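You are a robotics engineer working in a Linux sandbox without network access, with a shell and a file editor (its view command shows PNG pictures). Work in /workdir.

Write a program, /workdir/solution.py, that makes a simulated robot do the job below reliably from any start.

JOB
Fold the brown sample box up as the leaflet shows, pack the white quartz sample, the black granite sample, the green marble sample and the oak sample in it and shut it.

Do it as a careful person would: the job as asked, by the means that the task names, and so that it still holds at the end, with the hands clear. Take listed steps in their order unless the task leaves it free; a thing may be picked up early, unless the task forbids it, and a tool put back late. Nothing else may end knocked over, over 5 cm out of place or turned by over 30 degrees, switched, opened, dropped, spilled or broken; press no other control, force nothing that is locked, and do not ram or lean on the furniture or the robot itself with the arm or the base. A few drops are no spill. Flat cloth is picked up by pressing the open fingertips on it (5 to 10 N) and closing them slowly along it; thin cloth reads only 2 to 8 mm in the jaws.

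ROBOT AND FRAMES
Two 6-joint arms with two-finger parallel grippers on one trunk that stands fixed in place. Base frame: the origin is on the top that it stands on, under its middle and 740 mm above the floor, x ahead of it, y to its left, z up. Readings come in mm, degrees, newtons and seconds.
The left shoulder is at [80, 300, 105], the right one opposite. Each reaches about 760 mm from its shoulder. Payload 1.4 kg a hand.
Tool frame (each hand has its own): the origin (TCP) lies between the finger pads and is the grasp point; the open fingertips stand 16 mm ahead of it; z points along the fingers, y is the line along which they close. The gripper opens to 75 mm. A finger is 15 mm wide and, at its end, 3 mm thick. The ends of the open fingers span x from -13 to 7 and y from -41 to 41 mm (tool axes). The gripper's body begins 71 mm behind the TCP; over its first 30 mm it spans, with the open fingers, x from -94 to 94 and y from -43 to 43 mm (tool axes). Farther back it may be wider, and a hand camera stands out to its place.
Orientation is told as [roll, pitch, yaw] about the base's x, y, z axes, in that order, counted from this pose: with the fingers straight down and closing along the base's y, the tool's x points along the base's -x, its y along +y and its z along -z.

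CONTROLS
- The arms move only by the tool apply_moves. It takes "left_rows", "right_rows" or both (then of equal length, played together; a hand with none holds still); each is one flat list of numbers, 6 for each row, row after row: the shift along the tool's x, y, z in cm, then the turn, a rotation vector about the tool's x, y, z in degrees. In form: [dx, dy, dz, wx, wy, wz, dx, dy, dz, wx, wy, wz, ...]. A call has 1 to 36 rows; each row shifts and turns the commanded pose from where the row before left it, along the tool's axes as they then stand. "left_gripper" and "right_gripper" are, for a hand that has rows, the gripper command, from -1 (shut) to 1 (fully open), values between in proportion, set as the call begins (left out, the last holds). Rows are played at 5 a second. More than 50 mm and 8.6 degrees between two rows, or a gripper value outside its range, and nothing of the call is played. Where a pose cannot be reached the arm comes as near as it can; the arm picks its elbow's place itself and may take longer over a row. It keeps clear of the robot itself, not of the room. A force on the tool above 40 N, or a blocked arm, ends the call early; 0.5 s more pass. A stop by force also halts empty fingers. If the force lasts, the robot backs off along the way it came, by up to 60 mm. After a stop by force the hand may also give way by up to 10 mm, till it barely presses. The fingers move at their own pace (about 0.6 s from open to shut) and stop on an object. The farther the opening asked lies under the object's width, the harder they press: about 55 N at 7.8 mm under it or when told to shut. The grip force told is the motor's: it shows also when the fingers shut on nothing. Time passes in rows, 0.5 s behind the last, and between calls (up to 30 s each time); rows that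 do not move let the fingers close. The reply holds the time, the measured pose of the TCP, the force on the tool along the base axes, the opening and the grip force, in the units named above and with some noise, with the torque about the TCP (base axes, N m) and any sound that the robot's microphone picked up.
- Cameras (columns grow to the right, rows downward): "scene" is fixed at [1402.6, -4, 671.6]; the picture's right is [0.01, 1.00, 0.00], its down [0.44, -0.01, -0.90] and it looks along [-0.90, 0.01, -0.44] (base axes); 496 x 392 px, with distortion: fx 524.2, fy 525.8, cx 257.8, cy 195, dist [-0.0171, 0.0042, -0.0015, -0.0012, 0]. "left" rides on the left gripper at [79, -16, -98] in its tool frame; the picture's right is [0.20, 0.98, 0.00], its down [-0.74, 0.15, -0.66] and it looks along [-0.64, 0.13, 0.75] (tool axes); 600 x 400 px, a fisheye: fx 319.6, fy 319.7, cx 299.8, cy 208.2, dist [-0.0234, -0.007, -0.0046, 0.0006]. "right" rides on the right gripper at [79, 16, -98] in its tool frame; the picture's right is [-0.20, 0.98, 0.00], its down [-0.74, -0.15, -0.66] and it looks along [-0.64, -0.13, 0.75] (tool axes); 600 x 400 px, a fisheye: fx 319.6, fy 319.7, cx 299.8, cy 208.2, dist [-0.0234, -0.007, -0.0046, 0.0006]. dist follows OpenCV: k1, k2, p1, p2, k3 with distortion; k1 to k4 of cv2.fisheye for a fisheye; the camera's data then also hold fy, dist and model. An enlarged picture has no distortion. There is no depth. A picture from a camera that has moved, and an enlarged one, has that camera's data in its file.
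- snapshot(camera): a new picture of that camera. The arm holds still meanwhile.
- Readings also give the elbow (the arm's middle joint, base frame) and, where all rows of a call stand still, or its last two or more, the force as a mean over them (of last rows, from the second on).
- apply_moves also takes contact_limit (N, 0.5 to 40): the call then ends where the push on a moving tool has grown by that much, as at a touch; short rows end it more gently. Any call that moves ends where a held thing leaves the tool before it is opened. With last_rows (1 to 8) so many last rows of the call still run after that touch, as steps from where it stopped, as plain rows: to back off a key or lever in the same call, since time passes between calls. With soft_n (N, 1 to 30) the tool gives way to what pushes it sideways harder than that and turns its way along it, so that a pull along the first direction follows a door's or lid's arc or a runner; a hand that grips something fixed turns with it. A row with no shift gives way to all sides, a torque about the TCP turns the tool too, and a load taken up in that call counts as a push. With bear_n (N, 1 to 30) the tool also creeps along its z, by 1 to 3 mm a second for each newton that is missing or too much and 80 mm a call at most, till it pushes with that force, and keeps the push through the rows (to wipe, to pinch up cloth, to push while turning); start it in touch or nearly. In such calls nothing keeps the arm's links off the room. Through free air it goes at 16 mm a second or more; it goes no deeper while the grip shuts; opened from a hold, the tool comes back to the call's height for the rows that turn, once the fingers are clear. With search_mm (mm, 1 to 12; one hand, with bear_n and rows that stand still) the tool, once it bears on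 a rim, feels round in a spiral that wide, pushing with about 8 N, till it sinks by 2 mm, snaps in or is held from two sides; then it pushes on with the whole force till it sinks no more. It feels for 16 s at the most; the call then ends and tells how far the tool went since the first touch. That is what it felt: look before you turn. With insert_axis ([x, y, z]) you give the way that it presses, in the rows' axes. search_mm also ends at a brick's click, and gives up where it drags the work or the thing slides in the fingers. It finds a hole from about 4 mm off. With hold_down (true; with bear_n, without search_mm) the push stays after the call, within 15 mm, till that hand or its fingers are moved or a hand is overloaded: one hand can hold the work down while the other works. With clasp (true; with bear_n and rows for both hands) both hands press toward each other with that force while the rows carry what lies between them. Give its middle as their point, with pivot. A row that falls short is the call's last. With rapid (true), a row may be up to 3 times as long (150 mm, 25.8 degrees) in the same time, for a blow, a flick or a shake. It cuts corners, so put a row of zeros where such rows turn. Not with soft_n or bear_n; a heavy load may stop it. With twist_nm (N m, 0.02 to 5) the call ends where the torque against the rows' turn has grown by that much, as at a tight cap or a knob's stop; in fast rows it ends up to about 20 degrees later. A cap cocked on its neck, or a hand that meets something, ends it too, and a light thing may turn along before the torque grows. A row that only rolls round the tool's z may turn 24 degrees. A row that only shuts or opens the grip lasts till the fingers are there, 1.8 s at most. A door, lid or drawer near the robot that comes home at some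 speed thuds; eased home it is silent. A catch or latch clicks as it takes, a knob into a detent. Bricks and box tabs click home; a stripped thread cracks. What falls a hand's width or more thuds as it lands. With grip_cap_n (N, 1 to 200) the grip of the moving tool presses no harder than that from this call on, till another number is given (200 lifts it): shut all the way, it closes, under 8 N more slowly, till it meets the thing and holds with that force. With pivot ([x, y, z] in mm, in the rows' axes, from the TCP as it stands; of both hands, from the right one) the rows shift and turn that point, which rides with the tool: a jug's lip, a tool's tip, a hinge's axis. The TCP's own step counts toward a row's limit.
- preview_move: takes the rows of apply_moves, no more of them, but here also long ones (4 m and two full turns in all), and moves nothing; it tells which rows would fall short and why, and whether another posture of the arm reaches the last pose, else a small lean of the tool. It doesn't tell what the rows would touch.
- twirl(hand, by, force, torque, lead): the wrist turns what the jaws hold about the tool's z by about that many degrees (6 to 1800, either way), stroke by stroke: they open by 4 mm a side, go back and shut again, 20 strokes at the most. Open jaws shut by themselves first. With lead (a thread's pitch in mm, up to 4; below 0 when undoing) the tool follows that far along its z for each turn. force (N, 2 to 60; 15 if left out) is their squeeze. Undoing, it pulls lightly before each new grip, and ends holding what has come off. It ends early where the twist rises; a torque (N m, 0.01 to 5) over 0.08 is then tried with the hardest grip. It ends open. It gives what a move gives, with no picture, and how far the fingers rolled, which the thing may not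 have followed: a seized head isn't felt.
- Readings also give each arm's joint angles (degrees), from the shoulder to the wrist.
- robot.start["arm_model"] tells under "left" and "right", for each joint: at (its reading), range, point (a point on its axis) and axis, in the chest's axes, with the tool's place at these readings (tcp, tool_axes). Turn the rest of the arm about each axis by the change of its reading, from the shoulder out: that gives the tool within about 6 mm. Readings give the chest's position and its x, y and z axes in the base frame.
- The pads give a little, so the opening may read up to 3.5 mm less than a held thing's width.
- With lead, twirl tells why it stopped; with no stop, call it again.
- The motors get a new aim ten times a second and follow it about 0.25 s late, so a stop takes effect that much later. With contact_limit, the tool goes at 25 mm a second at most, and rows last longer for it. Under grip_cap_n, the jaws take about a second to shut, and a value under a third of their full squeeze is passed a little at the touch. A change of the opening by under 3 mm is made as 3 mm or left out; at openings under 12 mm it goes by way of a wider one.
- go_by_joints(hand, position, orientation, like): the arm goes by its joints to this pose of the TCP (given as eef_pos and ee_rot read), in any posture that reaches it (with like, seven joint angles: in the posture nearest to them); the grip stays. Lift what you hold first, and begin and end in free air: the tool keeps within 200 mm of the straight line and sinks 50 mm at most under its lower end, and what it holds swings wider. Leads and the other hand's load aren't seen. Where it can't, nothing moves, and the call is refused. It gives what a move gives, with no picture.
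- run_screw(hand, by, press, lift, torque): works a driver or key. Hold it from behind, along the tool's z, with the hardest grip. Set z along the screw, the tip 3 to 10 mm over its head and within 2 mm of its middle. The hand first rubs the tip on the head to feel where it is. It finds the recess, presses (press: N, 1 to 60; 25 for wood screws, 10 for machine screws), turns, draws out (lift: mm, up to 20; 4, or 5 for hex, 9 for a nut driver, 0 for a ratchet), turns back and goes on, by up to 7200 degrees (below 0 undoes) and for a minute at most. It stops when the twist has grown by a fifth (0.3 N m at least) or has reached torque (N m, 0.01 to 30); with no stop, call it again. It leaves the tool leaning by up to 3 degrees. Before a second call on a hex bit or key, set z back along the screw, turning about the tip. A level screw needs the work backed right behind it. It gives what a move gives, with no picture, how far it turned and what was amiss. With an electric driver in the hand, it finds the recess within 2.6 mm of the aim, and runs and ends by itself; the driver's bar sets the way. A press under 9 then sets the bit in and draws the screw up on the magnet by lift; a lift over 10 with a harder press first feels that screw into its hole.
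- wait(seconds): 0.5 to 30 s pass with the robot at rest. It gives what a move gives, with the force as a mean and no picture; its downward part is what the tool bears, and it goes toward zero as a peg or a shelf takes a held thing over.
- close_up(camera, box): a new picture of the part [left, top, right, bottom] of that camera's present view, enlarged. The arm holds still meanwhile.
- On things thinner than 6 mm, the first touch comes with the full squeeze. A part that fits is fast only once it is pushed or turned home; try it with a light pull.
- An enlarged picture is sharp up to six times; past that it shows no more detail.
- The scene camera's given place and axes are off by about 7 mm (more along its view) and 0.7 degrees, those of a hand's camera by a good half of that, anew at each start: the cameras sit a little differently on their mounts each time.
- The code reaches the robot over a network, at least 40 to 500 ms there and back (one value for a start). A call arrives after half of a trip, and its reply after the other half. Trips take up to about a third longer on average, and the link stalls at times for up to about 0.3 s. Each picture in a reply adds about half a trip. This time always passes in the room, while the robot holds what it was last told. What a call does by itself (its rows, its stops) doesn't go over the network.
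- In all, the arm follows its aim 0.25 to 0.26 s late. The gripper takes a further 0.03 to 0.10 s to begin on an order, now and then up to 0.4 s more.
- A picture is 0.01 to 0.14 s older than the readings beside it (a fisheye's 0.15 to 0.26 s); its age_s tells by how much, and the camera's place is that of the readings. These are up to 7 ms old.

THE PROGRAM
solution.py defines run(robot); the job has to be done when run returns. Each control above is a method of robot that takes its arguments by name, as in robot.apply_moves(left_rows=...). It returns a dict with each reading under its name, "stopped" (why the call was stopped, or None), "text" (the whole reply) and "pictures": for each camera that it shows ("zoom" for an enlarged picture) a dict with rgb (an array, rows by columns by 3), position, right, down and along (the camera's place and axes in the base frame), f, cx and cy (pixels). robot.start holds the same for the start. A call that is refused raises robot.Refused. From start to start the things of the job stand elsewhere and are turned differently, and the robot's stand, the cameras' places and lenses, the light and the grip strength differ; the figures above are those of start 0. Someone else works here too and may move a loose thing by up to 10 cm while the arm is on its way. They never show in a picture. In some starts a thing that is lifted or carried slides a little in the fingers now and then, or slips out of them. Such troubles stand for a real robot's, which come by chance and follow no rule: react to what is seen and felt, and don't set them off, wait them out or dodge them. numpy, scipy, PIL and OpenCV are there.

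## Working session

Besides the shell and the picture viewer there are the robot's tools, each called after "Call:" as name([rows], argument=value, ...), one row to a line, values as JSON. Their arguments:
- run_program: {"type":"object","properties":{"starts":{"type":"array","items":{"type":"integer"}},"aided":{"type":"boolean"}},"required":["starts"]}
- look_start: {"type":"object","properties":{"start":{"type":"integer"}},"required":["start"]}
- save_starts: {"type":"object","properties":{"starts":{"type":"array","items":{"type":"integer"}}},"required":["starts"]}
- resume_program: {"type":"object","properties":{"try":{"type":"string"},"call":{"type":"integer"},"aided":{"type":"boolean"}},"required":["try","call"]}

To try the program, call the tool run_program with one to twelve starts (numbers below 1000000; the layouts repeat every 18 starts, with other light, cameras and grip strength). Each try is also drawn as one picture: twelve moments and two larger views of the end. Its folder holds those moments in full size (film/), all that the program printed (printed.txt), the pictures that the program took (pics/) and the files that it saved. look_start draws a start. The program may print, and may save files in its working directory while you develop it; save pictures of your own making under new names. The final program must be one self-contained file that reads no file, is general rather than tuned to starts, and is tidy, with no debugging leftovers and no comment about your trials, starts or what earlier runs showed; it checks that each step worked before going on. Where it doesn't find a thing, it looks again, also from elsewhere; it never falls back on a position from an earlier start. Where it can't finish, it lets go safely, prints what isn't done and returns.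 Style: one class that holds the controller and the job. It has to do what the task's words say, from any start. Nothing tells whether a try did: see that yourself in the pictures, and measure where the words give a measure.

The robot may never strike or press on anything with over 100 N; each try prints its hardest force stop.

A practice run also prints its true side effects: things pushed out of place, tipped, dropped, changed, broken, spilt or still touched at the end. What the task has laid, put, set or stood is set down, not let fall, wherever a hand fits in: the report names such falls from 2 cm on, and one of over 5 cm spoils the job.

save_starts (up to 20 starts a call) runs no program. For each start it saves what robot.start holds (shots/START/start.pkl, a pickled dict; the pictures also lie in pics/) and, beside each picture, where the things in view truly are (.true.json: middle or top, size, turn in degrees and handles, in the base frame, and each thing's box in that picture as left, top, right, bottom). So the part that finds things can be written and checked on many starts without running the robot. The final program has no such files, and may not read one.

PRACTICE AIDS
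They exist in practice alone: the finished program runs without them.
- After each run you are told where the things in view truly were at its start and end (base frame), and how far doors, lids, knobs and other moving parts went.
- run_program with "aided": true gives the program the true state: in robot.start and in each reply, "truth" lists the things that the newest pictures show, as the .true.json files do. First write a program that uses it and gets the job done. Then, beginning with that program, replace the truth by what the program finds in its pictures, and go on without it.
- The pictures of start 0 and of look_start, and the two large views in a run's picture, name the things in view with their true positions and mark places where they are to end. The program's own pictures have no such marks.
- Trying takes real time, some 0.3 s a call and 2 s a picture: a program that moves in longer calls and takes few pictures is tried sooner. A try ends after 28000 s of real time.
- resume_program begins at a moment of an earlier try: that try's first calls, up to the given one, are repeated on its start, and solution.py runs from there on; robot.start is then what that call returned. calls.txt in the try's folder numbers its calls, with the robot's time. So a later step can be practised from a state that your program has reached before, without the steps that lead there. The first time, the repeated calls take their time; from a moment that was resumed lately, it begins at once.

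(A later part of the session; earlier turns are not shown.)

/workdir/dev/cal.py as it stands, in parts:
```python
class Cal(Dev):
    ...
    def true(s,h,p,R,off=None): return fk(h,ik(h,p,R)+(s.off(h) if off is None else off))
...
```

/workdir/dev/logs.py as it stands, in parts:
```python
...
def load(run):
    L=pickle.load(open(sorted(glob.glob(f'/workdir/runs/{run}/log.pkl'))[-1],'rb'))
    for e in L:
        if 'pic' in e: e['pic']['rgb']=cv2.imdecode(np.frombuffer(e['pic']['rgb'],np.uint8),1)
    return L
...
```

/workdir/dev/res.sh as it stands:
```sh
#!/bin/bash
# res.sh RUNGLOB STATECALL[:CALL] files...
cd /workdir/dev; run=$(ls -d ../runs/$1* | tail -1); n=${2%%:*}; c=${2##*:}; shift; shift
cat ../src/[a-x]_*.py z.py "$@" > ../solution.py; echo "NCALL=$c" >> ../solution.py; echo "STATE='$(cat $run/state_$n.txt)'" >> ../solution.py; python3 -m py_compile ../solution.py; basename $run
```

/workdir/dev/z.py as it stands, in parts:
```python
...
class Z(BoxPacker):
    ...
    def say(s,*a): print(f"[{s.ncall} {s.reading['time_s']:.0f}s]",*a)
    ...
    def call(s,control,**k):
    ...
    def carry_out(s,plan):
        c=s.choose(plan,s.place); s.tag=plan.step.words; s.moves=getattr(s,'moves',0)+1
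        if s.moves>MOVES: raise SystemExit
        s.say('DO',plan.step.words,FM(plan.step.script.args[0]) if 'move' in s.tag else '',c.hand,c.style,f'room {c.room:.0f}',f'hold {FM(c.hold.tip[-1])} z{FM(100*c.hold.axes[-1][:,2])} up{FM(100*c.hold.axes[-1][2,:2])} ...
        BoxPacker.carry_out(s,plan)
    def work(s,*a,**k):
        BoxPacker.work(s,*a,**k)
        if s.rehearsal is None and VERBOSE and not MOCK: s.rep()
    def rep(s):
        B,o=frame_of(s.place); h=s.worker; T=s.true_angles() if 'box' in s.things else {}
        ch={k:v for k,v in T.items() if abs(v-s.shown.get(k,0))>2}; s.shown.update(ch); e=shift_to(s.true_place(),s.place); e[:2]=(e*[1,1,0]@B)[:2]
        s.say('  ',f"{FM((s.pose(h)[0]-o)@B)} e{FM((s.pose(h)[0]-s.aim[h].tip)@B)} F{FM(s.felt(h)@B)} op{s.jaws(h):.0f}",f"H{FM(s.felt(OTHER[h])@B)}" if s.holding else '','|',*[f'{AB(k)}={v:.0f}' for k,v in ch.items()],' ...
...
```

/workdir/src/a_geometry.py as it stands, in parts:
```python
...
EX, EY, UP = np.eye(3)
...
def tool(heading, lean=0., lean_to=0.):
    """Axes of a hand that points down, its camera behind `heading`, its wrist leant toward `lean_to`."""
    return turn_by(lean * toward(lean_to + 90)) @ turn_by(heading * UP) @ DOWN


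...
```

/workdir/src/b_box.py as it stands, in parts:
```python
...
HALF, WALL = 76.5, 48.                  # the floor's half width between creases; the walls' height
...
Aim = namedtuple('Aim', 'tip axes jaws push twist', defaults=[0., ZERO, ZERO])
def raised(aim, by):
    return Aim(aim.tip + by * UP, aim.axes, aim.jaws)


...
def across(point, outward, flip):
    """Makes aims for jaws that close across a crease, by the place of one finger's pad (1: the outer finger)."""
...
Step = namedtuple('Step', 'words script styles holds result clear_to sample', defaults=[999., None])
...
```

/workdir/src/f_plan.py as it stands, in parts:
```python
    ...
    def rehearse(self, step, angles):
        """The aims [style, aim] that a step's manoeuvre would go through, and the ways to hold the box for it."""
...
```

```bash
cd /workdir; cat src/e_see.py
```

```text
    # -------------------------------------------------------------------------------- seeing

    def state(self):
        return np.r_[(*self.offset.values(), self.place, [self.angles[name] for name in CREASES], np.zeros(6))]

    def camera(self, shot, state=None):
        """The true place and axes of the camera that took a picture."""
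        state = self.state() if state is None else state
        errors, jolt = state[ERRORS[shot.camera]], state[JOLT]
        if shot.camera == 'scene':
            return shot.eye + errors[:3], turn_by(errors[3:]) @ shot.axes
        tip, axes = forward(shot.camera, shot.joints + errors)
        axes = turn_by(jolt[3:]) @ axes
        return tip + jolt[:3] + axes @ (shot.eye + self.mount[shot.camera]), axes @ shot.axes

    def spots(self, shot, points, state=None):
        eye, axes = self.camera(shot, state)
        return pixels(shot.picture, (points - eye) @ axes)

    def shot_of(self, camera, picture):
        tip, axes = self.read(camera) if camera in HANDS else (ZERO, np.eye(3))
        edges = edge_maps(picture['rgb'])
        shot = Shot(camera, picture, inverse(camera, tip, axes) if camera in HANDS else None, (picture['position'] - tip) @ axes,
                    axes.T @ np.stack([picture[key] for key in ('right', 'down', 'along')], 1),
                    edges, softened(edges, 2, 41).astype(np.float16), np.zeros(edges.shape[2:], np.uint8))
        shot.clear[4:-4, 4:-4] = 1
        if camera in HANDS:
            cv2.circle(shot.clear, (round(picture['cx']), round(picture['cy'])), 400, 0, 160)
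            shot.clear[335:] = 0
            for side in (1, -1):
                corners = (FINGER + self.jaws(camera) / 2 * EY) * [1, side, 1]
                cv2.fillConvexPoly(shot.clear, cv2.convexHull(pixels(picture, (corners - shot.eye) @ shot.axes).astype(np.int32)), 0)
        eye, axes = self.camera(shot)
        for hand in set(HANDS) - {camera}:
            rays = (balls(hand, self.joints(hand), self.jaws(hand)) - eye) @ axes
            for ray, radius in zip(rays, RADII):
                if ray[2] > .3 * length(ray):
                    cv2.circle(shot.clear, pixels(picture, ray).astype(int).tolist(), int(picture['f'] * (radius + 5) / length(ray)), 0, -1)
        return shot

    def snap(self, camera, points=None):
        """A new picture. That of the scene camera is enlarged on these points, or on the box."""
        if camera in HANDS:
            return self.shot_of(camera, self.call('snapshot', camera=camera)['pictures'][camera])
        spots = self.spots(self.lenses[camera], self.in_room(Aim(card_points(self.angles)[1], np.eye(3))).tip if points is None else points)
        size = self.lenses[camera].clear.shape[::-1]
        box = np.r_[(spots.min(0) - 12).clip(0, np.subtract(size, 40)), (spots.max(0) + 12).clip(40, size)]
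        return self.shot_of(camera, self.call('close_up', camera=camera, box=box.tolist())['pictures']['zoom'])

    def sighting(self, shot, state):
        """The card's lines as a picture should show them, and how much each point counts."""
        axes, origin = frame_of(state[PLACE])
        lines, seen = box_lines(dict(zip(CREASES, state[ANGLES])), (self.camera(shot, state)[0] - origin) @ axes)
        spots, ahead = self.spots(shot, np.stack([lines.points, lines.points + lines.ways]) @ axes.T + origin, state)
        return Lines(spots, ahead - spots, lines.dark), seen * shot.clear[cells_of(shot.clear, spots)] * length(ahead - spots).clip(max=1)

    def slopes(self, shot, state):
        """How the pixels of the card's lines move with each tracked number: [point, 2, number]."""
        def spots(state):
            axes, origin = frame_of(state[PLACE])
            return self.spots(shot, box_lines(dict(zip(CREASES, state[ANGLES])), None)[0].points @ axes.T + origin, state)

        return np.stack([spots(state + .01 * unit) for unit in np.eye(len(state))], -1) / .01 - spots(state)[..., None] / .01

    def snapped(self, shot, state, slopes, reaches):
        """Draws the card's lines onto the edges nearby. Gives the state, how well it matches and what the picture tells."""
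        start, prior = self.state(), np.linalg.inv(self.doubts)
        for reach in reaches:
            lines, weights = self.sighting(shot, state)
            used, offs = weights > 0, np.arange(-reach, reach + .1, .5)
            normals = (lines.ways[:, ::-1] * [-1, 1] / (length(lines.ways)[:, None] + 1e-9))[used]
            probes = lines.points[used, None] + normals[:, None] * offs[:, None]
            layers = (lines.dark * len(DIRECTIONS) + direction_across(lines.ways))[used, None] + 0 * offs
            found = ndimage.map_coordinates(shot.edges.reshape(-1, *shot.clear.shape), [layers, probes[..., 1], probes[..., 0]], float, 1)
            found *= shot.clear[cells_of(shot.clear, probes)] / 255
            best = (found * np.exp(-(offs / reach) ** 2 / 2.9)).argmax(1)
            strength = found[np.arange(len(best)), best] * (abs(offs[best]) < reach) * weights[used]
            rows, step = dot(np.swapaxes(slopes[used], 1, 2), normals[:, None]), 0 * state
            for _ in range(4):
                trust = strength / (1 + ((offs[best] - rows @ step) / max(1, reach / 4)) ** 2) ** 1.5 / 4
                told = rows.T * trust @ rows
                step = np.linalg.solve(told + prior, rows.T @ (trust * offs[best]) + prior @ (start - state))
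            state = state + step
        matched = strength @ np.exp(-(offs[best] - rows @ step) ** 2 / 2)
        return Fit(matched - (state - start) @ prior @ (state - start) / 2, matched / (weights.sum() + 10), weights.sum(), state, told + prior)

    def aligned(self, shot):
        """The best fit of the box to a picture, sought among all states that the present doubts allow."""
        state = self.state()
        slopes, (lines, weights) = self.slopes(shot, state), self.sighting(shot, state)
        used = weights > 0
        guesses = np.random.default_rng(0).multivariate_normal(0 * state, 1.2 * self.doubts, 4000, method='cholesky')
        cells = cells_of(shot.clear, lines.points[used] + np.moveaxis(slopes[used] @ guesses.T, -1, 0))
        scores = shot.soft[(1 * lines.dark[used], direction_across(lines.ways[used]), *cells)] * shot.clear[cells] @ weights[used]
        starts = [state, *(state + guesses[np.argsort(-scores)[:6]])]
        state = max((self.snapped(shot, start, slopes, (9, 6, 4)) for start in starts), key=lambda fit: fit.score).state
        return self.snapped(shot, state, self.slopes(shot, state), (4, 3, 3))

    def take_in(self, fit):
        self.offset = {camera: fit.state[part] for camera, part in ERRORS.items()}
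        self.place, self.angles = fit.state[PLACE], dict(zip(CREASES, fit.state[ANGLES]))
        self.doubts[:-6, :-6] = np.linalg.inv(fit.certainty)[:-6, :-6]

    def outline_scores(self, shot, lines, middle, count, cell, yaws):
        """How well level lines match a picture [yaw, x, y], with their frame at each cell of a square around `middle`."""
        rim = int(length(lines.points[:, :2]).max() / cell) + 1
        grid = square_grid(middle, count + rim, cell)
        edges = np.array([[cv2.dilate(part, np.ones((3, 3))) for part in kind] for kind in shot.edges])
        scores, heights = np.zeros((len(yaws), 2 * count + 1, 2 * count + 1), np.float32), np.round(lines.points[:, 2] / 8)
        for height in np.unique(heights):
            level = Lines(*(field[heights == height] for field in lines))
            spots, along_x, along_y = self.spots(shot, grid + level.points[:, 2].mean() * UP + np.array([ZERO, EX, EY])[:, None, None])
            ways = np.array([c * (along_x - spots) + s * (along_y - spots) for c, s in zip(*cos_sin(DIRECTIONS))])
            cells = cells_of(shot.clear, spots)
            maps = softened(edges[(slice(None), direction_across(ways), *cells)], 1, int(105 / cell)) * shot.clear[cells] * length(ways).clip(max=1).astype(np.float32)
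            for score, yaw in zip(scores, yaws):
                corners = np.round(level.points @ turn_by(yaw * UP).T / cell).astype(int) + rim
                directions = np.round((azimuth_of(level.ways) + yaw) / 15).astype(int) % len(DIRECTIONS)
                for (x, y, _), direction, dark in zip(corners, directions, level.dark):
                    score += maps[int(dark), direction, x:x + 2 * count + 1, y:y + 2 * count + 1]
        return scores

    def blocks_in(self, shot, middle, reach):
        """The blocks of a sample's size that a picture shows near a point: their places and their shares of each colour."""
        yaws, count = np.arange(0, 90, 3.), int(reach / 2)
        grid, scores = square_grid(middle, count, 2), self.outline_scores(shot, sample_lines(), middle, count, 2, yaws)
        cells = cells_of(shot.clear, self.spots(shot, square_grid(middle, count + 9, 2) + (TRAY_FLOOR + SAMPLE_HEIGHT) * UP))
        colours = (sample_colours(*tints(shot.picture)) * shot.clear)[(slice(None), *cells)]
        shares = ndimage.uniform_filter(1. * colours, (1, 19, 19))[:, 9:-9, 9:-9]
        merits = scores.max(0) * shares.sum(0).clip(0, .7) ** .5
        return [(np.array([*grid[cell][:2], yaws[scores[(slice(None), *cell)].argmax()]]), shares[(slice(None), *cell)])
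                for cell in peaks_of(merits, grid, 6, lambda a, b: length(a - b) / SAMPLE) if merits[cell] > 3.5]

    def map_table(self, shots):
        """Maps what stands on the table and where it ends. What no picture shows is kept off as a low thing."""
        views = []
        for hand in HANDS:
            own = [(shot, cells_of(shot.clear, self.spots(shot, CELLS))) for shot in shots if shot.camera == hand]
            bright, yellow, red = np.stack([tints(shot.picture)[(slice(None), *cells)] for shot, cells in own], 1)
            far = np.array([np.where(shot.clear[cells], length(CELLS - self.camera(shot)[0]), 999) for shot, cells in own])
            views.append([far, bright + yellow - np.percentile((bright + yellow)[far < 750], 90), yellow, red])
        far, warmth, yellow, red = np.concatenate(views, 1)
        shown, patch = far < 750, np.ones((3, 3))
        other = np.array([ndimage.binary_dilation(ndimage.binary_opening(part, patch)) for part in shown & ~woody(warmth, yellow, red)])
        table = ndimage.binary_opening((shown & ~other).any(0), patch)
        table |= (length(CELLS[..., None, :2] - MOUNTS[:, :2]) < MOUNTS[:, 2] + 25).any(-1)
        blue = np.take_along_axis(shown & (yellow < .12) & (warmth < -.45), far.argmin(0)[None], 0)[0]
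        self.tray = ndimage.binary_fill_holes(ndimage.binary_closing(ndimage.binary_opening(blue, patch[:2, :2]), patch, 3))
        dark = shown.any(0) & ~(shown & ((warmth > -.42) | (red > .45))).any(0)
        void = ndimage.binary_dilation(ndimage.binary_opening(dark & ~self.tray, patch, 3), patch, 2) & ~table
        tall = ndimage.binary_opening(shown.any(0) & ~table & ~void & ~self.tray, patch)
        self.to_void, self.to_tall = distances_to(void), distances_to(tall)
        self.to_thing = distances_to(ndimage.binary_opening(~table & ~void, patch) | self.tray)

    # -------------------------------------------------------------------------------- looking

    def doubt(self, part, by):
        index = np.arange(len(self.doubts))[part]
        self.doubts[index, index] += np.square(by)

    def worth(self, shot, creases):
        """How much a picture tells of the box's place, and of the angles of these creases."""
        state, bent_state = self.state(), self.state()
        bent_state[ANGLES] += 4 * np.isin(CREASES, creases)
        lines, weights = self.sighting(shot, state)
        (x, y), (along_x, along_y) = (self.sighting(shot, bent_state)[0].points - lines.points).T, lines.ways.T
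        return np.sqrt(weights.sum()) + 2 * np.sqrt(weights @ abs(x * along_y - y * along_x).clip(max=3))

    def view(self, target, creases=None, hands=HANDS, shunned=()):
        """Takes a picture of a point (of the box, if creases are given), from elsewhere than the shunned ones."""
        options, (axes, origin) = [], frame_of(self.place)
        for hand in hands:
            aims = viewpoints(hand, target)
            joints = joints_for(hand, aims)
            middles = balls(hand, joints, 75.)
            rooms = np.min([3 * spare(joints), self.gap_to_things(middles), gap_to_box((middles - origin) @ axes, RADII, self.angles),
                            gap_between_arms(middles, bulk(OTHER[hand], REST[OTHER[hand]])[1]), np.full(len(joints), 30)], 0)
            for index in np.flatnonzero(rooms > ENOUGH):
                shot = self.lenses[hand]._replace(joints=joints[index] - self.offset[hand])
                eye = self.camera(shot)[0]
                merit = 30 * (eye - target)[2] / length(eye - target) if creases is None else self.worth(shot, creases)
                merit += min([length(eye - self.camera(old)[0]) for old in shunned] + [160]) / 8 + rooms[index] / 3
                options.append((merit - length(joints[index] - self.joints(hand)) / 50, hand, picked(aims, index)))
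        if not options:
            raise RuntimeError('no camera gets a view')
        _, hand, aim = max(options, key=lambda option: option[0])
        self.go_to({hand: aim})
        return self.snap(hand)

    def view_box(self, creases=(), **options):
        wanted = np.isin(list(PANELS), creases)[OWNERS]
        points = box_lines(self.angles, None)[0].points
        target = .7 * points[wanted].mean(0) + .3 * points.mean(0) if wanted.any() else points.mean(0) / 2
        return self.view(self.in_room(Aim(target, np.eye(3))).tip, creases, **options)

    def follow(self, shots):
        """Corrects what is tracked by the pictures that match it, and gives their fits."""
        fits = []
        for shot in shots:
            self.doubt(ERRORS[shot.camera], .1 * (shot.camera in HANDS))
            fits.append(self.aligned(shot))
            if fits[-1].match > MATCH:
                self.take_in(fits[-1])
        return fits

    def locate_box(self, shots, middle, reach):
        """The likeliest places of the box around a point."""
        yaws, count = np.arange(-180, 180, 3.), int(reach / 5)
        lines, seen = box_lines(self.angles, 999 * UP)
        lines, scores = Lines(*(field[seen & (abs(lines.ways[:, 2]) < .15)] for field in lines)), 0
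        for shot in shots:
            bright, yellow, red = tints(shot.picture)
            wood = cv2.morphologyEx(np.uint8(woody(bright + yellow - 5.7, yellow, red)), cv2.MORPH_CLOSE, np.ones((9, 9)))
            found = self.outline_scores(shot._replace(clear=shot.clear * cv2.erode(wood, np.ones((9, 9)))), lines, middle, count, 5, yaws)
            scores = scores + ndimage.maximum_filter(found, (3, 9, 9), mode='wrap').clip(0) ** 2 + found / 10
        places = square_grid(middle, count, 5) + yaws[:, None, None, None] * UP
        return [places[index] for index in peaks_of(scores, places, 4, lambda a, b: apart(a, b) / 60)]

    def settle_on(self, guesses, shots):
        """Takes the guess at the box's place that fits the pictures best, and tells whether it fits them well."""
        offset, angles, doubts, outcomes = self.offset, self.angles, self.doubts, []
        for guess in guesses:
            self.offset, self.place, self.angles, self.doubts = offset, guess, angles, doubts.copy()
            self.doubt(PLACE, FIRST_DOUBTS[PLACE])
            fits = [fit for fit in self.follow(shots) if fit.match > MATCH]
            outcomes.append((sum(fit.score for fit in fits), len(fits), self.offset, self.place, self.angles, self.doubts))
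        _, count, self.offset, self.place, self.angles, self.doubts = max(outcomes, key=lambda outcome: outcome[0])
        if count <= len(shots) / 2:
            self.offset, self.angles, self.doubts = offset, angles, doubts
        return count > len(shots) / 2

    def survey(self):
        """Pictures of the table all round, from the hands held high and from the scene camera."""
        shots = []
        for swings in ((0, 0), (-45, 15), (-85, 25), (25, -85), (15, -45)):
            self.go_to({hand: drawn_in(hand, swing) for hand, swing in zip(HANDS, swings)})
            shots += [self.snap(hand) for hand, swing in zip(HANDS, swings) if swing <= 0]
        self.go_to({})
        return shots + [self.snap('scene', np.array([(0, 300, 0), (0, -480, 0), (300, -480, 0), (560, -100, 0), (560, 200, 0)]))]

    def find_box(self, shots):
        """Finds the box from these pictures and from nearer ones, which it adds to them."""
        for turn in range(3):
            guesses, views = self.locate_box(shots[-12:], (250, 0), 400), []
            self.place = guesses[turn]
            for hand in ('left', 'left', 'right', 'right'):
                with suppress(RuntimeError):
                    views.append(self.view_box(hands=[hand], shunned=views))
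            shots += views
            for hand in HANDS:
                error = mount_error([shot for shot in shots if shot.camera == hand], self.robot.start[f'{hand}_opening'])
                self.mount[hand] = self.mount[hand] if error is None else error
            if self.settle_on(guesses, views + [self.snap('scene')]):
                return
        raise RuntimeError('the box is not to be seen')

    def measure(self, creases, shots):
        """Finds the angles of these creases, each by trying them all. Tells whether the pictures leave no doubt."""
        jolts, sure = [fit.state[JOLT] for fit in self.follow(shots)], True
        for name in creases:
            angles, scores = np.arange(-9, 140, 3.), []
            for self.angles[name] in angles:
                scores.append(0.)
                for shot, jolt in zip(shots, jolts):
                    lines, weights = self.sighting(shot, np.r_[self.state()[:-6], jolt])
                    scores[-1] += shot.soft[(1 * lines.dark, direction_across(lines.ways), *cells_of(shot.clear, lines.points))] @ weights
            self.angles[name] = angles[np.argmax(scores)]
            sure &= max(scores) > np.max(scores, where=abs(angles - self.angles[name]) > 15, initial=-99) + 2
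            self.doubt(ANGLES.start + CREASES.index(name), 3)
        return sure

    def track(self, shots):
        """Follows the box in these pictures. Where they do not show it as they should, it is sought around its place."""
        fits = [fit for fit in self.follow(shots) if fit.shown > 40]
        if fits and min(fit.match for fit in fits) < MATCH:
            shots = shots + [self.snap('scene', self.place * [1, 1, 0] + 380 * toward(np.arange(0, 360, 45)))]
            self.settle_on([self.place] + self.locate_box(shots, self.place, 130), shots)

    def inspect(self, creases):
        """Measures where the box is and how these creases stand."""
        self.doubt(PLACE, (3, 3, 2))
        self.doubt([ANGLES.start + CREASES.index(name) for name in creases], 6)
        self.angles, shots = dict(self.angles), []
        for turn in range(3):
            shots.append(self.view_box(creases, shunned=shots[1:]))
            if not turn:
                shots.insert(0, self.snap('scene'))
                self.track(shots)
            if self.measure(creases, shots):
                break

    def find_samples(self, names):
        """Finds these samples. Polished stone can glare white, so it looks from more sides till each shows its own colour."""
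        known = [self.samples[name] for name in names if name in self.samples]
        middle, blocks, shots = np.mean(known, 0) * [1, 1, 0] if known else self.tray_middle(), [], []
        for turn in range(6):
            target = middle + 20 * UP + (turn > 2) * 110 * toward(120 * turn)
            with suppress(RuntimeError):
                shots.append(self.view(target, shunned=shots))
                for place, shares in self.blocks_in(shots[-1], target, 170):
                    same = [block for block in blocks if length((block[0] - place)[:2]) < 30]
                    if same:
                        same[0][1][:] = min(same[0][1][0], shares[0]), *np.maximum(same[0][1], shares)[1:]
                    elif gap_to_box(((place * [1, 1, 0] - frame_of(self.place)[1]) @ frame_of(self.place)[0])[None], 0, self.angles) > 20:
                        blocks.append((place, shares))
            if len(blocks) >= len(names):
                shares = np.array([block[1] for block in blocks]).T[[list(SLOTS).index(name) for name in names]]
                rows, columns = optimize.linear_sum_assignment(np.sqrt(shares.clip(0)), True)
                if shares[rows, columns].min() > .2:
                    self.samples.update({name: blocks[column][0] for name, column in zip(names, columns)})
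                    return shots
        raise RuntimeError('a sample is not to be seen')

    def tray_middle(self):
        labels = ndimage.label(self.tray & (length(CELLS - [200, 0, 0]) < 560))[0]
        if not labels.any():
            raise RuntimeError('the tray is not to be seen')
        return CELLS[labels == 1 + np.bincount(labels.ravel())[1:].argmax()].mean(0)
```

```bash
cd /workdir; grep -n -i -B14 -A6 "click" runs/03[89]*/printed.txt | cut -c1-200 | head -60; cat > dev/e37.py <<'EOF'
TRIES=1; STAY=True
def tabs(self, flip):
    at = across(-HALF * EY + 12 * tool(90 * flip - 90)[:, 0], -EY, flip)
    def astride(high, jaws, push=0): return at(-3.3 - max(jaws - 12, 0) / 2, high, jaws, 0, (0, -push), 0)
    def press(y,x=0):
        top = Aim(np.array([x, y, WALL+2]), tool(90 * flip - 90))
        self.work(raised(top, 32), still=2)
        self.work(raised(top, 8), top, mm=8)
        for force in (8, 19):
            self.work(top._replace(push=-force * UP))
        self.work(raised(top, 5), raised(top, 30))
    press(-70); press(-68)
    self.work(astride(80,30), still=2)
    self.work(astride(8,30), mm=15)
    for jaws in (16,12,9,12,30):
        self.work(astride(8, jaws), still=2)
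    self.work(astride(80,30), mm=15)
    press(-70)
def get_ready(s):
    Z0.get_ready(s)
    s.carry_out(s.rehearse(Step('tabs',partial(tabs,s),{'right':[(1,)]},partial(presses,[(0,25)],15),{}),s.angles)); raise SystemExit
Z0=Z
class Z(Z0): get_ready=get_ready
EOF
dev/res.sh 073 353 e37.py
```

```text
runs/039_start6/printed.txt-1-above  287s r -0.5,-72.7,60.0 e-0.5,-0.7,0.0 F0.1,0.0,-0.1 op0 | LFE=90 IW=102 WT=77 FW=90 LS=89 RFE=90 RS=89 LBE=74 RBE=69 | 274 -47 2 75 0
runs/039_start6/printed.txt-2-on     289s r -0.6,-72.4,49.7 e-0.6,-0.4,2.7 F0.3,0.1,-1.3 op0 | LFE=90 IW=102 WT=77 FW=90 LS=89 RFE=90 RS=89 LBE=74 RBE=69 | 274 -47 2 75 0
runs/039_start6/printed.txt:3:seat   290s r -0.7,-72.1,47.9 e-0.7,-0.1,0.9 F0.4,-0.1,-6.4 op0 | LFE=90 IW=98 WT=81 FW=90 LS=89 RFE=90 RS=89 LBE=74 RBE=69 | 274 -47 2 75 0 heard: click, click
runs/039_start6/printed.txt-4-seat   291s r -0.7,-72.2,47.1 e-0.7,-0.2,0.1 F0.6,-0.3,-12.0 op0 | LFE=90 IW=98 WT=81 FW=90 LS=89 RFE=90 RS=89 LBE=74 RBE=69 | 274 -47 2 75 0
runs/039_start6/printed.txt-5-seat   292s r -0.2,-71.1,45.2 e-0.2,0.9,-1.8 F0.6,-0.6,-19.1 op0 | LFE=90 IW=95 WT=84 FW=90 LS=89 RFE=90 RS=89 LBE=74 RBE=69 | 274 -47 2 75 0
runs/039_start6/printed.txt-6-off    294s r -1.0,-71.9,90.7 e-1.0,0.1,-1.3 F0.1,-0.2,0.5 op0 | LFE=90 IW=94 WT=85 FW=89 LS=89 RFE=90 RS=89 LBE=74 RBE=69 | 274 -47 2 75 0
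runs/039_start6/printed.txt-7-grip   301s r -0.6,-74.2,24.0 e-0.6,-1.2,2.0 F0.3,0.0,-1.0 op9 | LFE=90 IW=96 WT=85 FW=90 LS=89 RFE=90 RS=89 LBE=74 RBE=69 | 273 -47 2 75 0
runs/039_start6/printed.txt-8-moved  305s r 20.0,-185.3,24.3 e-0.3,-1.0,0.3 F0.1,0.1,-0.1 op9 | LFE=90 IW=96 WT=85 FW=90 LS=89 RFE=90 RS=89 LBE=74 RBE=69 | 384 -61 4 83 0
runs/039_start6/printed.txt-9-left   309s r 19.4,-185.3,82.9 e-0.9,-1.0,0.9 F0.1,0.1,-0.3 op36 | LFE=90 IW=95 WT=84 FW=89 LS=89 RFE=90 RS=89 LBE=74 RBE=69 | 383 -60 2 83 0
073_start0
```

Call:
resume_program(try="073_start0", call=353, aided=true)

```text
start 0: the program ran to its end; ended at 892 s after 33 calls; force stops 0; side effects: none; picture: runs/074_start0/film.png
truly, at the start (base frame, mm): brown sample box middle [181.0, -24.0, 2.0], turned 44.0 degrees; white quartz sample middle [527.0, 187.0, 14.0], turned -154.0 degrees; brown sample box inside top [179.0, -23.0, 3.0], turned 44.0 degrees; black granite sample middle [410.0, 230.0, 14.0], turned -154.0 degrees; green marble sample middle [458.0, 147.0, 14.0], turned -146.0 degrees; oak sample middle [479.0, 270.0, 14.0], turned -153.0 degrees; blue sample tray middle [469.0, 209.0, 6.0], turned -150.0 degrees; brown sample box inner wall middle [288.0, -136.0, 2.0], turned to 0.0 degrees (shut 90.0, open 0.0); brown sample box wall top middle [269.0, -116.0, 2.0], turned to -0.0 degrees (shut 90.0, open 0.0); brown sample box front wall middle [250.0, -97.0, 2.0], turned to -0.0 degrees (shut 90.0, open 0.0); brown sample box left front ear middle [179.0, -167.0, 2.0], turned to -0.0 degrees (shut 90.0, open 0.0); brown sample box right back ear middle [183.0, 118.0, 2.0], turned to 0.0 degrees (shut 90.0, open 0.0); brown sample box right front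 ear middle [324.0, -28.0, 2.0], turned to -0.0 degrees (shut 90.0, open 0.0); brown sample box right side middle [253.0, 46.0, 2.0], turned to -0.0 degrees (shut 90.0, open 0.0); brown sample box right lid wing middle [107.0, 182.0, 2.0], turned to 0.0 degrees (shut 90.0, open 0.0); brown sample box left side middle [108.0, -94.0, 2.0], turned to -0.0 degrees (shut 90.0, open 0.0)
truly, at the end (base frame, mm): brown sample box middle [313.0, 47.0, 2.0], turned 43.0 degrees; white quartz sample middle [527.0, 187.0, 14.0], turned -154.0 degrees; brown sample box inside top [312.0, 48.0, 3.0], turned 43.0 degrees; black granite sample middle [410.0, 230.0, 14.0], turned -154.0 degrees; green marble sample middle [458.0, 147.0, 14.0], turned -146.0 degrees; oak sample middle [479.0, 270.0, 14.0], turned -153.0 degrees; brown sample box wall top middle [363.0, -7.0, 51.0], turned to 69.8 degrees (shut 90.0, open 0.0); brown sample box inner wall middle [360.0, -4.0, 28.0], turned to 108.2 degrees (shut 90.0, open 0.0); brown sample box front wall middle [365.0, -9.0, 26.0], turned to 89.7 degrees (shut 90.0, open 0.0); brown sample box left back ear middle [226.0, 66.0, 26.0], turned to 90.4 degrees (shut 90.0, open 0.0); brown sample box right back ear middle [300.0, 134.0, 26.0], turned to 92.1 degrees (shut 90.0, open 0.0); brown sample box left front ear middle [328.0, -39.0, 26.0], turned to 89.6 degrees (shut 90.0, open 0.0); brown sample box back wall middle [244.0, 121.0, 2.0], turned to 0.0 degrees (shut 90.0, open 0.0); brown sample box left side middle [256.0, -5.0, 26.0], turned to 88.3 degrees (shut 90.0, open 0.0); brown sample box right side middle [369.0, 100.0, 26.0], turned to 88.3 degrees (shut 90.0, open 0.0); brown sample box lid middle [179.0, 191.0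, 2.0], turned to -0.0 degrees (shut 90.0, open 0.0)
truly, parts that move: brown sample box inner wall turns from 90 (shut) to 0 (open) degrees: 0 at the start, 0 to 110.6 on the way, 108.2 at the end; brown sample box wall top turns from 90 (shut) to 0 (open) degrees: -0 at the start, -0 to 97.7 on the way, 69.8 at the end; brown sample box front wall turns from 90 (shut) to 0 (open) degrees: -0 at the start, -0 to 90 on the way, 89.7 at the end; brown sample box left front ear turns from 90 (shut) to 0 (open) degrees: -0 at the start, -0 to 102.9 on the way, 89.6 at the end; brown sample box right back ear turns from 90 (shut) to 0 (open) degrees: 0 at the start, 0 to 92.2 on the way, 92.1 at the end; brown sample box right front ear turns from 90 (shut) to 0 (open) degrees: -0 at the start, -0 to 103.6 on the way, 89.6 at the end; brown sample box right side turns from 90 (shut) to 0 (open) degrees: -0 at the start, -0 to 90 on the way, 88.3 at the end; brown sample box right lid wing turns from 90 (shut) to 0 (open) degrees: 0 at the start, 0 to 0 on the way, 0 at the end
[353 829s] DO tabs  right (1,) room 20 hold 0,25,2 z-0,-62,-79 up-44,-44
[356 833s] track at 312,48,43 err -2,-4,-1 s0.56/339 l0.51/188
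[360 843s] track at 315,46,43 err -5,-2,-1 s0.47/276 r0.42/100
[361 847s]    1,-72,80 e1,-2,-2 F0,0,1 op0 H-0,-1,-16 | | box 5,-2,1
[362 849s]    1,-72,53 e1,-2,3 F0,0,-1 op0 H-0,-1,-16 | | box 5,-2,1
[363 851s]    1,-72,51 e1,-2,1 F0,0,-8 op0 H-0,-1,-16 | | box 5,-2,1
[364 852s]    2,-72,49 e2,-2,-1 F0,1,-19 op0 H-0,-1,-16 | | box 5,-2,1
[365 855s]    1,-71,80 e1,-1,0 F0,0,-0 op0 H-0,-1,-16 | | box 5,-2,1
[366 856s]    0,-70,79 e0,-2,-3 F0,0,1 op0 H-0,-1,-16 | | box 5,-2,1
[367 858s]    1,-70,52 e1,-2,2 F0,0,-1 op0 H-0,-1,-16 | | box 4,-3,1
[368 859s]    2,-70,51 e2,-2,1 F0,0,-8 op0 H-0,-1,-16 | | box 4,-3,1
[369 861s]    2,-69,48 e2,-1,-2 F0,0,-18 op0 H-0,-1,-16 | | box 4,-3,1
[370 864s]    2,-69,80 e2,-1,-0 F0,0,0 op0 H-0,-1,-16 | | box 4,-3,1
[371 865s]    -11,-66,81 e1,-2,1 F0,0,-0 op30 H-0,-0,-15 | | box 4,-3,1
[372 867s]    -11,-66,11 e1,-2,3 F-0,0,-1 op30 H-0,-1,-16 | | box 4,-3,1
[373 868s]    -12,-72,10 e0,-1,2 F0,0,-1 op16 H-0,-1,-16 | WT=73 IW=98 | box 4,-3,1
[374 870s] STOPPED stopped in row 3 (right hand): the held thing left the tool; the commanded pose is now the measured one
[375 872s]    -11,-73,10 e1,0,2 F0,-0,-1 op12 H-1,-2,-17 | WT=70 IW=107 | box 4,-2,1
[376 874s] STOPPED stopped in row 2 (right hand): the held thing left the tool; the commanded pose is now the measured one
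[377 876s]    -11,-73,10 e1,-0,2 F0,-0,-1 op9 H-1,-2,-18 | IW=110 | box 4,-0,1
[378 877s]    -12,-73,8 e-0,0,0 F0,-0,-0 op12 H-1,-3,-18 | | box 4,-0,1
[379 878s]    -13,-68,7 e-1,-4,-1 F-0,1,0 op30 H-1,-3,-18 | | box 4,-0,1
[380 880s]    -11,-65,78 e1,-1,-2 F-0,0,1 op30 H-1,-3,-18 | | box 4,-0,1
[381 882s]    -0,-69,81 e-0,1,-1 F-0,-0,1 op0 H-1,-3,-18 | | box 4,-0,1
[382 884s]    1,-69,52 e1,1,2 F-0,-0,-1 op0 H-1,-3,-18 | | box 4,-0,1
[383 885s]    1,-69,51 e1,1,1 F0,0,-8 op0 H-1,-3,-18 | | box 4,-0,1
[384 887s]    2,-69,49 e2,1,-1 F0,0,-19 op0 H-1,-3,-18 | | box 4,-0,1
[385 889s]    0,-70,79 e0,0,-1 F-0,-0,0 op0 H-1,-3,-18 | | box 4,-0,1
[386 892s] END cpu 4
```

```bash
cd /workdir; cat > dev/e38.py <<'EOF'
TRIES=1; STAY=True
def squeeze(self,force):
    if self.rehearsal is None:
        r=self.call('apply_moves',**{f'{self.worker}_rows':[0.]*18,f'{self.worker}_gripper':-1.},grip_cap_n=force); self.say('cap',force,r[f'{self.worker}_finger_force']); self.rep()
def tabs(self, flip):
    at = across(-HALF * EY + 12 * tool(90 * flip - 90)[:, 0], -EY, flip)
    def astride(high, jaws, push=0): return at(-3.3 - max(jaws - 12, 0) / 2, high, jaws, 0, (0, -push), 0)
    def press(y,x=0):
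        top = Aim(np.array([x, y, WALL+2]), tool(90 * flip - 90))
        self.work(raised(top, 32), still=2)
        self.work(raised(top, 8), top, mm=8)
        for force in (8, 19):
            self.work(top._replace(push=-force * UP))
        self.work(raised(top, 5), raised(top, 30))
    self.work(astride(80,30), still=2)
    self.work(astride(10,30), mm=15)
    self.work(astride(10, 0), still=2)
    for f in (20,12,8,5,3,2): squeeze(self,f)
    self.work(astride(10,20), still=2)
    self.work(astride(80,20), mm=15)
    squeeze(self,200)
    press(-71)
def get_ready(s):
    Z0.get_ready(s)
    s.carry_out(s.rehearse(Step('tabs',partial(tabs,s),{'right':[(1,)]},partial(presses,[(0,25)],15),{}),s.angles)); raise SystemExit
Z0=Z
class Z(Z0): get_ready=get_ready
EOF
dev/res.sh 073 353 e38.py
```

```text
073_start0
```

Call:
resume_program(try="073_start0", call=353, aided=true)

```text
start 0: the program ran to its end; ended at 878 s after 25 calls; force stops 0; side effects: none; picture: runs/075_start0/film.png
truly, at the start (base frame, mm): brown sample box middle [181.0, -24.0, 2.0], turned 44.0 degrees; white quartz sample middle [527.0, 187.0, 14.0], turned -154.0 degrees; brown sample box inside top [179.0, -23.0, 3.0], turned 44.0 degrees; black granite sample middle [410.0, 230.0, 14.0], turned -154.0 degrees; green marble sample middle [458.0, 147.0, 14.0], turned -146.0 degrees; oak sample middle [479.0, 270.0, 14.0], turned -153.0 degrees; blue sample tray middle [469.0, 209.0, 6.0], turned -150.0 degrees; brown sample box inner wall middle [288.0, -136.0, 2.0], turned to 0.0 degrees (shut 90.0, open 0.0); brown sample box wall top middle [269.0, -116.0, 2.0], turned to -0.0 degrees (shut 90.0, open 0.0); brown sample box front wall middle [250.0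, -97.0, 2.0], turned to -0.0 degrees (shut 90.0, open 0.0); brown sample box left front ear middle [179.0, -167.0, 2.0], turned to -0.0 degrees (shut 90.0, open 0.0); brown sample box right back ear middle [183.0, 118.0, 2.0], turned to 0.0 degrees (shut 90.0, open 0.0); brown sample box right front ear middle [324.0, -28.0, 2.0], turned to -0.0 degrees (shut 90.0, open 0.0); brown sample box right side middle [253.0, 46.0, 2.0], turned to -0.0 degrees (shut 90.0, open 0.0); brown sample box right lid wing middle [107.0, 182.0, 2.0], turned to 0.0 degrees (shut 90.0, open 0.0); brown sample box left side middle [108.0, -94.0, 2.0], turned to -0.0 degrees (shut 90.0, open 0.0)
truly, at the end (base frame, mm): brown sample box middle [315.0, 46.0, 2.0], turned 43.0 degrees; white quartz sample middle [527.0, 187.0, 14.0], turned -154.0 degrees; brown sample box inside top [314.0, 47.0, 3.0], turned 43.0 degrees; black granite sample middle [410.0, 230.0, 14.0], turned -154.0 degrees; green marble sample middle [458.0, 147.0, 14.0], turned -146.0 degrees; oak sample middle [479.0, 270.0, 14.0], turned -153.0 degrees; brown sample box wall top middle [365.0, -8.0, 51.0], turned to 69.9 degrees (shut 90.0, open 0.0); brown sample box inner wall middle [362.0, -5.0, 28.0], turned to 107.8 degrees (shut 90.0, open 0.0); brown sample box front wall middle [367.0, -11.0, 26.0], turned to 89.7 degrees (shut 90.0, open 0.0); brown sample box left front ear middle [330.0, -41.0, 26.0], turned to 89.6 degrees (shut 90.0, open 0.0); brown sample box left back ear middle [228.0, 65.0, 26.0], turned to 90.4 degrees (shut 90.0, open 0.0); brown sample box right back ear middle [302.0, 133.0, 26.0], turned to 92.1 degrees (shut 90.0, open 0.0); brown sample box left side middle [258.0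, -7.0, 26.0], turned to 88.3 degrees (shut 90.0, open 0.0); brown sample box back wall middle [246.0, 119.0, 2.0], turned to 0.0 degrees (shut 90.0, open 0.0); brown sample box right side middle [371.0, 98.0, 26.0], turned to 88.3 degrees (shut 90.0, open 0.0); brown sample box lid middle [181.0, 189.0, 2.0], turned to -0.0 degrees (shut 90.0, open 0.0)
truly, parts that move: brown sample box inner wall turns from 90 (shut) to 0 (open) degrees: 0 at the start, 0 to 110.9 on the way, 107.8 at the end; brown sample box wall top turns from 90 (shut) to 0 (open) degrees: -0 at the start, -0 to 70 on the way, 69.9 at the end; brown sample box front wall turns from 90 (shut) to 0 (open) degrees: -0 at the start, -0 to 90 on the way, 89.7 at the end; brown sample box left front ear turns from 90 (shut) to 0 (open) degrees: -0 at the start, -0 to 89.6 on the way, 89.6 at the end; brown sample box right back ear turns from 90 (shut) to 0 (open) degrees: 0 at the start, 0 to 92.2 on the way, 92.1 at the end; brown sample box right front ear turns from 90 (shut) to 0 (open) degrees: -0 at the start, -0 to 89.6 on the way, 89.6 at the end; brown sample box right side turns from 90 (shut) to 0 (open) degrees: -0 at the start, -0 to 88.3 on the way, 88.3 at the end; brown sample box right lid wing turns from 90 (shut) to 0 (open) degrees: 0 at the start, 0 to 0.1 on the way, 0.1 at the end
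[353 829s] DO tabs  right (1,) room 20 hold 0,25,2 z-0,-62,-79 up-44,-44
[356 833s] track at 312,48,43 err -2,-4,-1 s0.56/339 l0.52/186
[360 843s] track at 314,46,43 err -4,-2,-1 s0.46/273 r0.46/153
[361 848s]    -11,-65,81 e1,-1,1 F-0,0,-1 op30 H-0,-1,-16 | | box 5,-2,1
[362 849s]    -11,-66,12 e1,-2,2 F-0,0,-1 op30 H-0,-1,-16 | | box 5,-2,1
[363 851s]    -11,-74,11 e1,-1,1 F-0,0,-1 op8 H-0,-1,-16 | IW=111 | box 5,-2,1
[364 853s] cap 20 24.2
[364 853s]    -11,-74,11 e1,-1,1 F-0,0,-1 op9 H-0,-1,-16 | | box 5,-2,1
[365 854s] cap 12 12.2
[365 854s]    -11,-74,11 e1,-1,1 F-0,0,-1 op9 H-0,-1,-16 | | box 5,-2,1
[366 856s] cap 8 6.3
[366 856s]    -11,-74,11 e1,-1,1 F-0,0,-1 op9 H-0,-1,-16 | | box 5,-2,1
[367 858s] cap 5 6.3
[367 858s]    -11,-74,11 e1,-1,1 F-0,0,-1 op9 H-0,-1,-16 | | box 5,-2,1
[368 859s] cap 3 6.4
[368 859s]    -11,-74,11 e1,-1,1 F-0,0,-1 op9 H-0,-1,-16 | | box 5,-2,1
[369 861s] cap 2 5.6
[369 861s]    -11,-74,11 e1,-1,1 F-0,0,-0 op9 H-0,-1,-16 | | box 5,-2,1
[370 862s]    -12,-72,12 e0,-2,2 F-0,0,-1 op20 H-0,-1,-16 | IW=108 | box 5,-2,1
[371 864s]    -11,-70,78 e1,-1,-2 F-0,0,1 op20 H-0,-1,-16 | | box 5,-2,1
[372 866s] cap 200 40.3
[372 866s]    -12,-71,80 e0,-1,-0 F0,0,0 op0 H-0,-1,-16 | | box 5,-2,1
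[373 868s]    1,-72,80 e1,-1,-2 F-0,0,1 op0 H-0,-1,-16 | | box 5,-2,1
[374 870s]    1,-71,53 e1,-0,3 F-0,0,-1 op0 H-0,-1,-16 | | box 5,-2,1
[375 871s]    1,-72,51 e1,-1,1 F0,0,-8 op0 H-0,-1,-16 | | box 5,-2,1
[376 873s]    2,-71,49 e2,-0,-1 F0,0,-18 op0 H-0,-1,-16 | | box 5,-2,1
[377 875s]    0,-72,82 e0,-1,2 F0,0,-1 op0 H-0,-1,-16 | | box 5,-2,1
[378 878s] END cpu 4
```

```bash
cd /workdir; tail -22 runs/038_start6/printed.txt | cut -c1-170; python3 - <<'EOF'
import json,glob
for s in (0,6,3,9):
    f=sorted(glob.glob(f'shots/{s}/pics/*scene*.true.json'))[0]
    t=json.load(open(f)); t=t['things'] if isinstance(t,dict) else t
    print(s,[(x['name'][-10:],x.get('size')) for x in t if 'wall' in x['name'] or x['name']=='brown sample box'])
EOF
```

```text
right_mean force: [-0.06, -0.11, 0.29]
right_ft_torque: [-0.02, 0.02, 0.0]
right_opening: 12.4
right_finger_force: 0.1
right_joint angles: [43.9, 27.5, 0.0, 92.1, 57.9, 90.5, -28.8]
right_elbow: [162.1, -201.9, 339.2]
right joints allow a turn about the tool's z of: [150.0, -90.0]
chest position: [0.0, -0.2, 105.3]
chest axes: [[1.0, 0.0, 0.0], [0.0, 1.0, 0.0], [0.0, 0.0, 1.0]]
stopped in row 2 (right hand): the held thing left the tool; the commanded pose is now the measured one
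up     261s LFE=90 IW=103 WT=76 FW=90 LS=88 RFE=90 RS=88 LBE=74 RBE=69 | 273 -46 2 75 0 in -10.6 16.9 op 12.4 F [-0.1 -0.  -0.4] 0.3
MARK snapped 146
grip   262s LFE=90 IW=104 WT=76 FW=90 LS=89 RFE=90 RS=89 LBE=74 RBE=69 | 273 -46 2 75 0 in -9.7 17.1 op 8.7 F [-0.1 -0.2 -0.5] 35.8
push   264s LFE=90 IW=104 WT=76 FW=90 LS=89 RFE=90 RS=89 LBE=74 RBE=69 | 274 -46 2 75 0 in -9.2 16.0 op 8.7 F [ 0.  -0.5 -6. ] 36.3
push   265s LFE=90 IW=104 WT=76 FW=90 LS=89 RFE=90 RS=89 LBE=74 RBE=69 | 274 -46 2 75 0 in -9.5 15.3 op 8.7 F [  0.2  -0.8 -10.7] 35.6
push   266s LFE=90 IW=104 WT=76 FW=90 LS=89 RFE=90 RS=89 LBE=74 RBE=69 | 274 -46 2 75 0 in -10.2 14.6 op 8.7 F [  0.3  -1.  -15.4] 35.5
push   267s LFE=90 IW=104 WT=76 FW=90 LS=89 RFE=90 RS=89 LBE=74 RBE=69 | 274 -46 2 75 0 in -10.0 13.9 op 8.7 F [  0.5  -1.  -20. ] 35.6
push   268s LFE=90 IW=104 WT=77 FW=90 LS=89 RFE=90 RS=89 LBE=74 RBE=69 | 274 -46 2 75 0 in -10.0 13.2 op 8.7 F [  0.6  -1.1 -24.7] 35.5
open   272s LFE=90 IW=102 WT=77 FW=90 LS=89 RFE=90 RS=89 LBE=74 RBE=69 | 274 -47 2 75 0 in -12.3 15.3 op 15.8 F [-0.  -0.2 -0.7] 0.1
open   273s LFE=90 IW=102 WT=77 FW=90 LS=89 RFE=90 RS=89 LBE=74 RBE=69 | 274 -47 2 75 0 in -18.7 15.3 op 29.8 F [-0.  -0.2 -0.7] 0.0
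off    276s LFE=90 IW=102 WT=77 FW=90 LS=89 RFE=90 RS=89 LBE=74 RBE=69 | 274 -47 2 75 0 in -18.4 88.4 op 29.8 F [ 0.  -0.1  0.7] 0.0
MARK rolled 157
0 [('sample box', [153.0, 153.0, 3.0]), ('inner wall', None), ('x wall top', None), ('front wall', None)]
6 [('sample box', [153.0, 153.0, 3.0]), ('inner wall', None), ('x wall top', None), ('front wall', None)]
3 [('sample box', [153.0, 153.0, 3.0]), ('front wall', None), ('x wall top', None), ('inner wall', None), (' back wall', None)]
9 [('sample box', [153.0, 153.0, 3.0]), ('inner wall', None), ('x wall top', None), ('front wall', None)]
```

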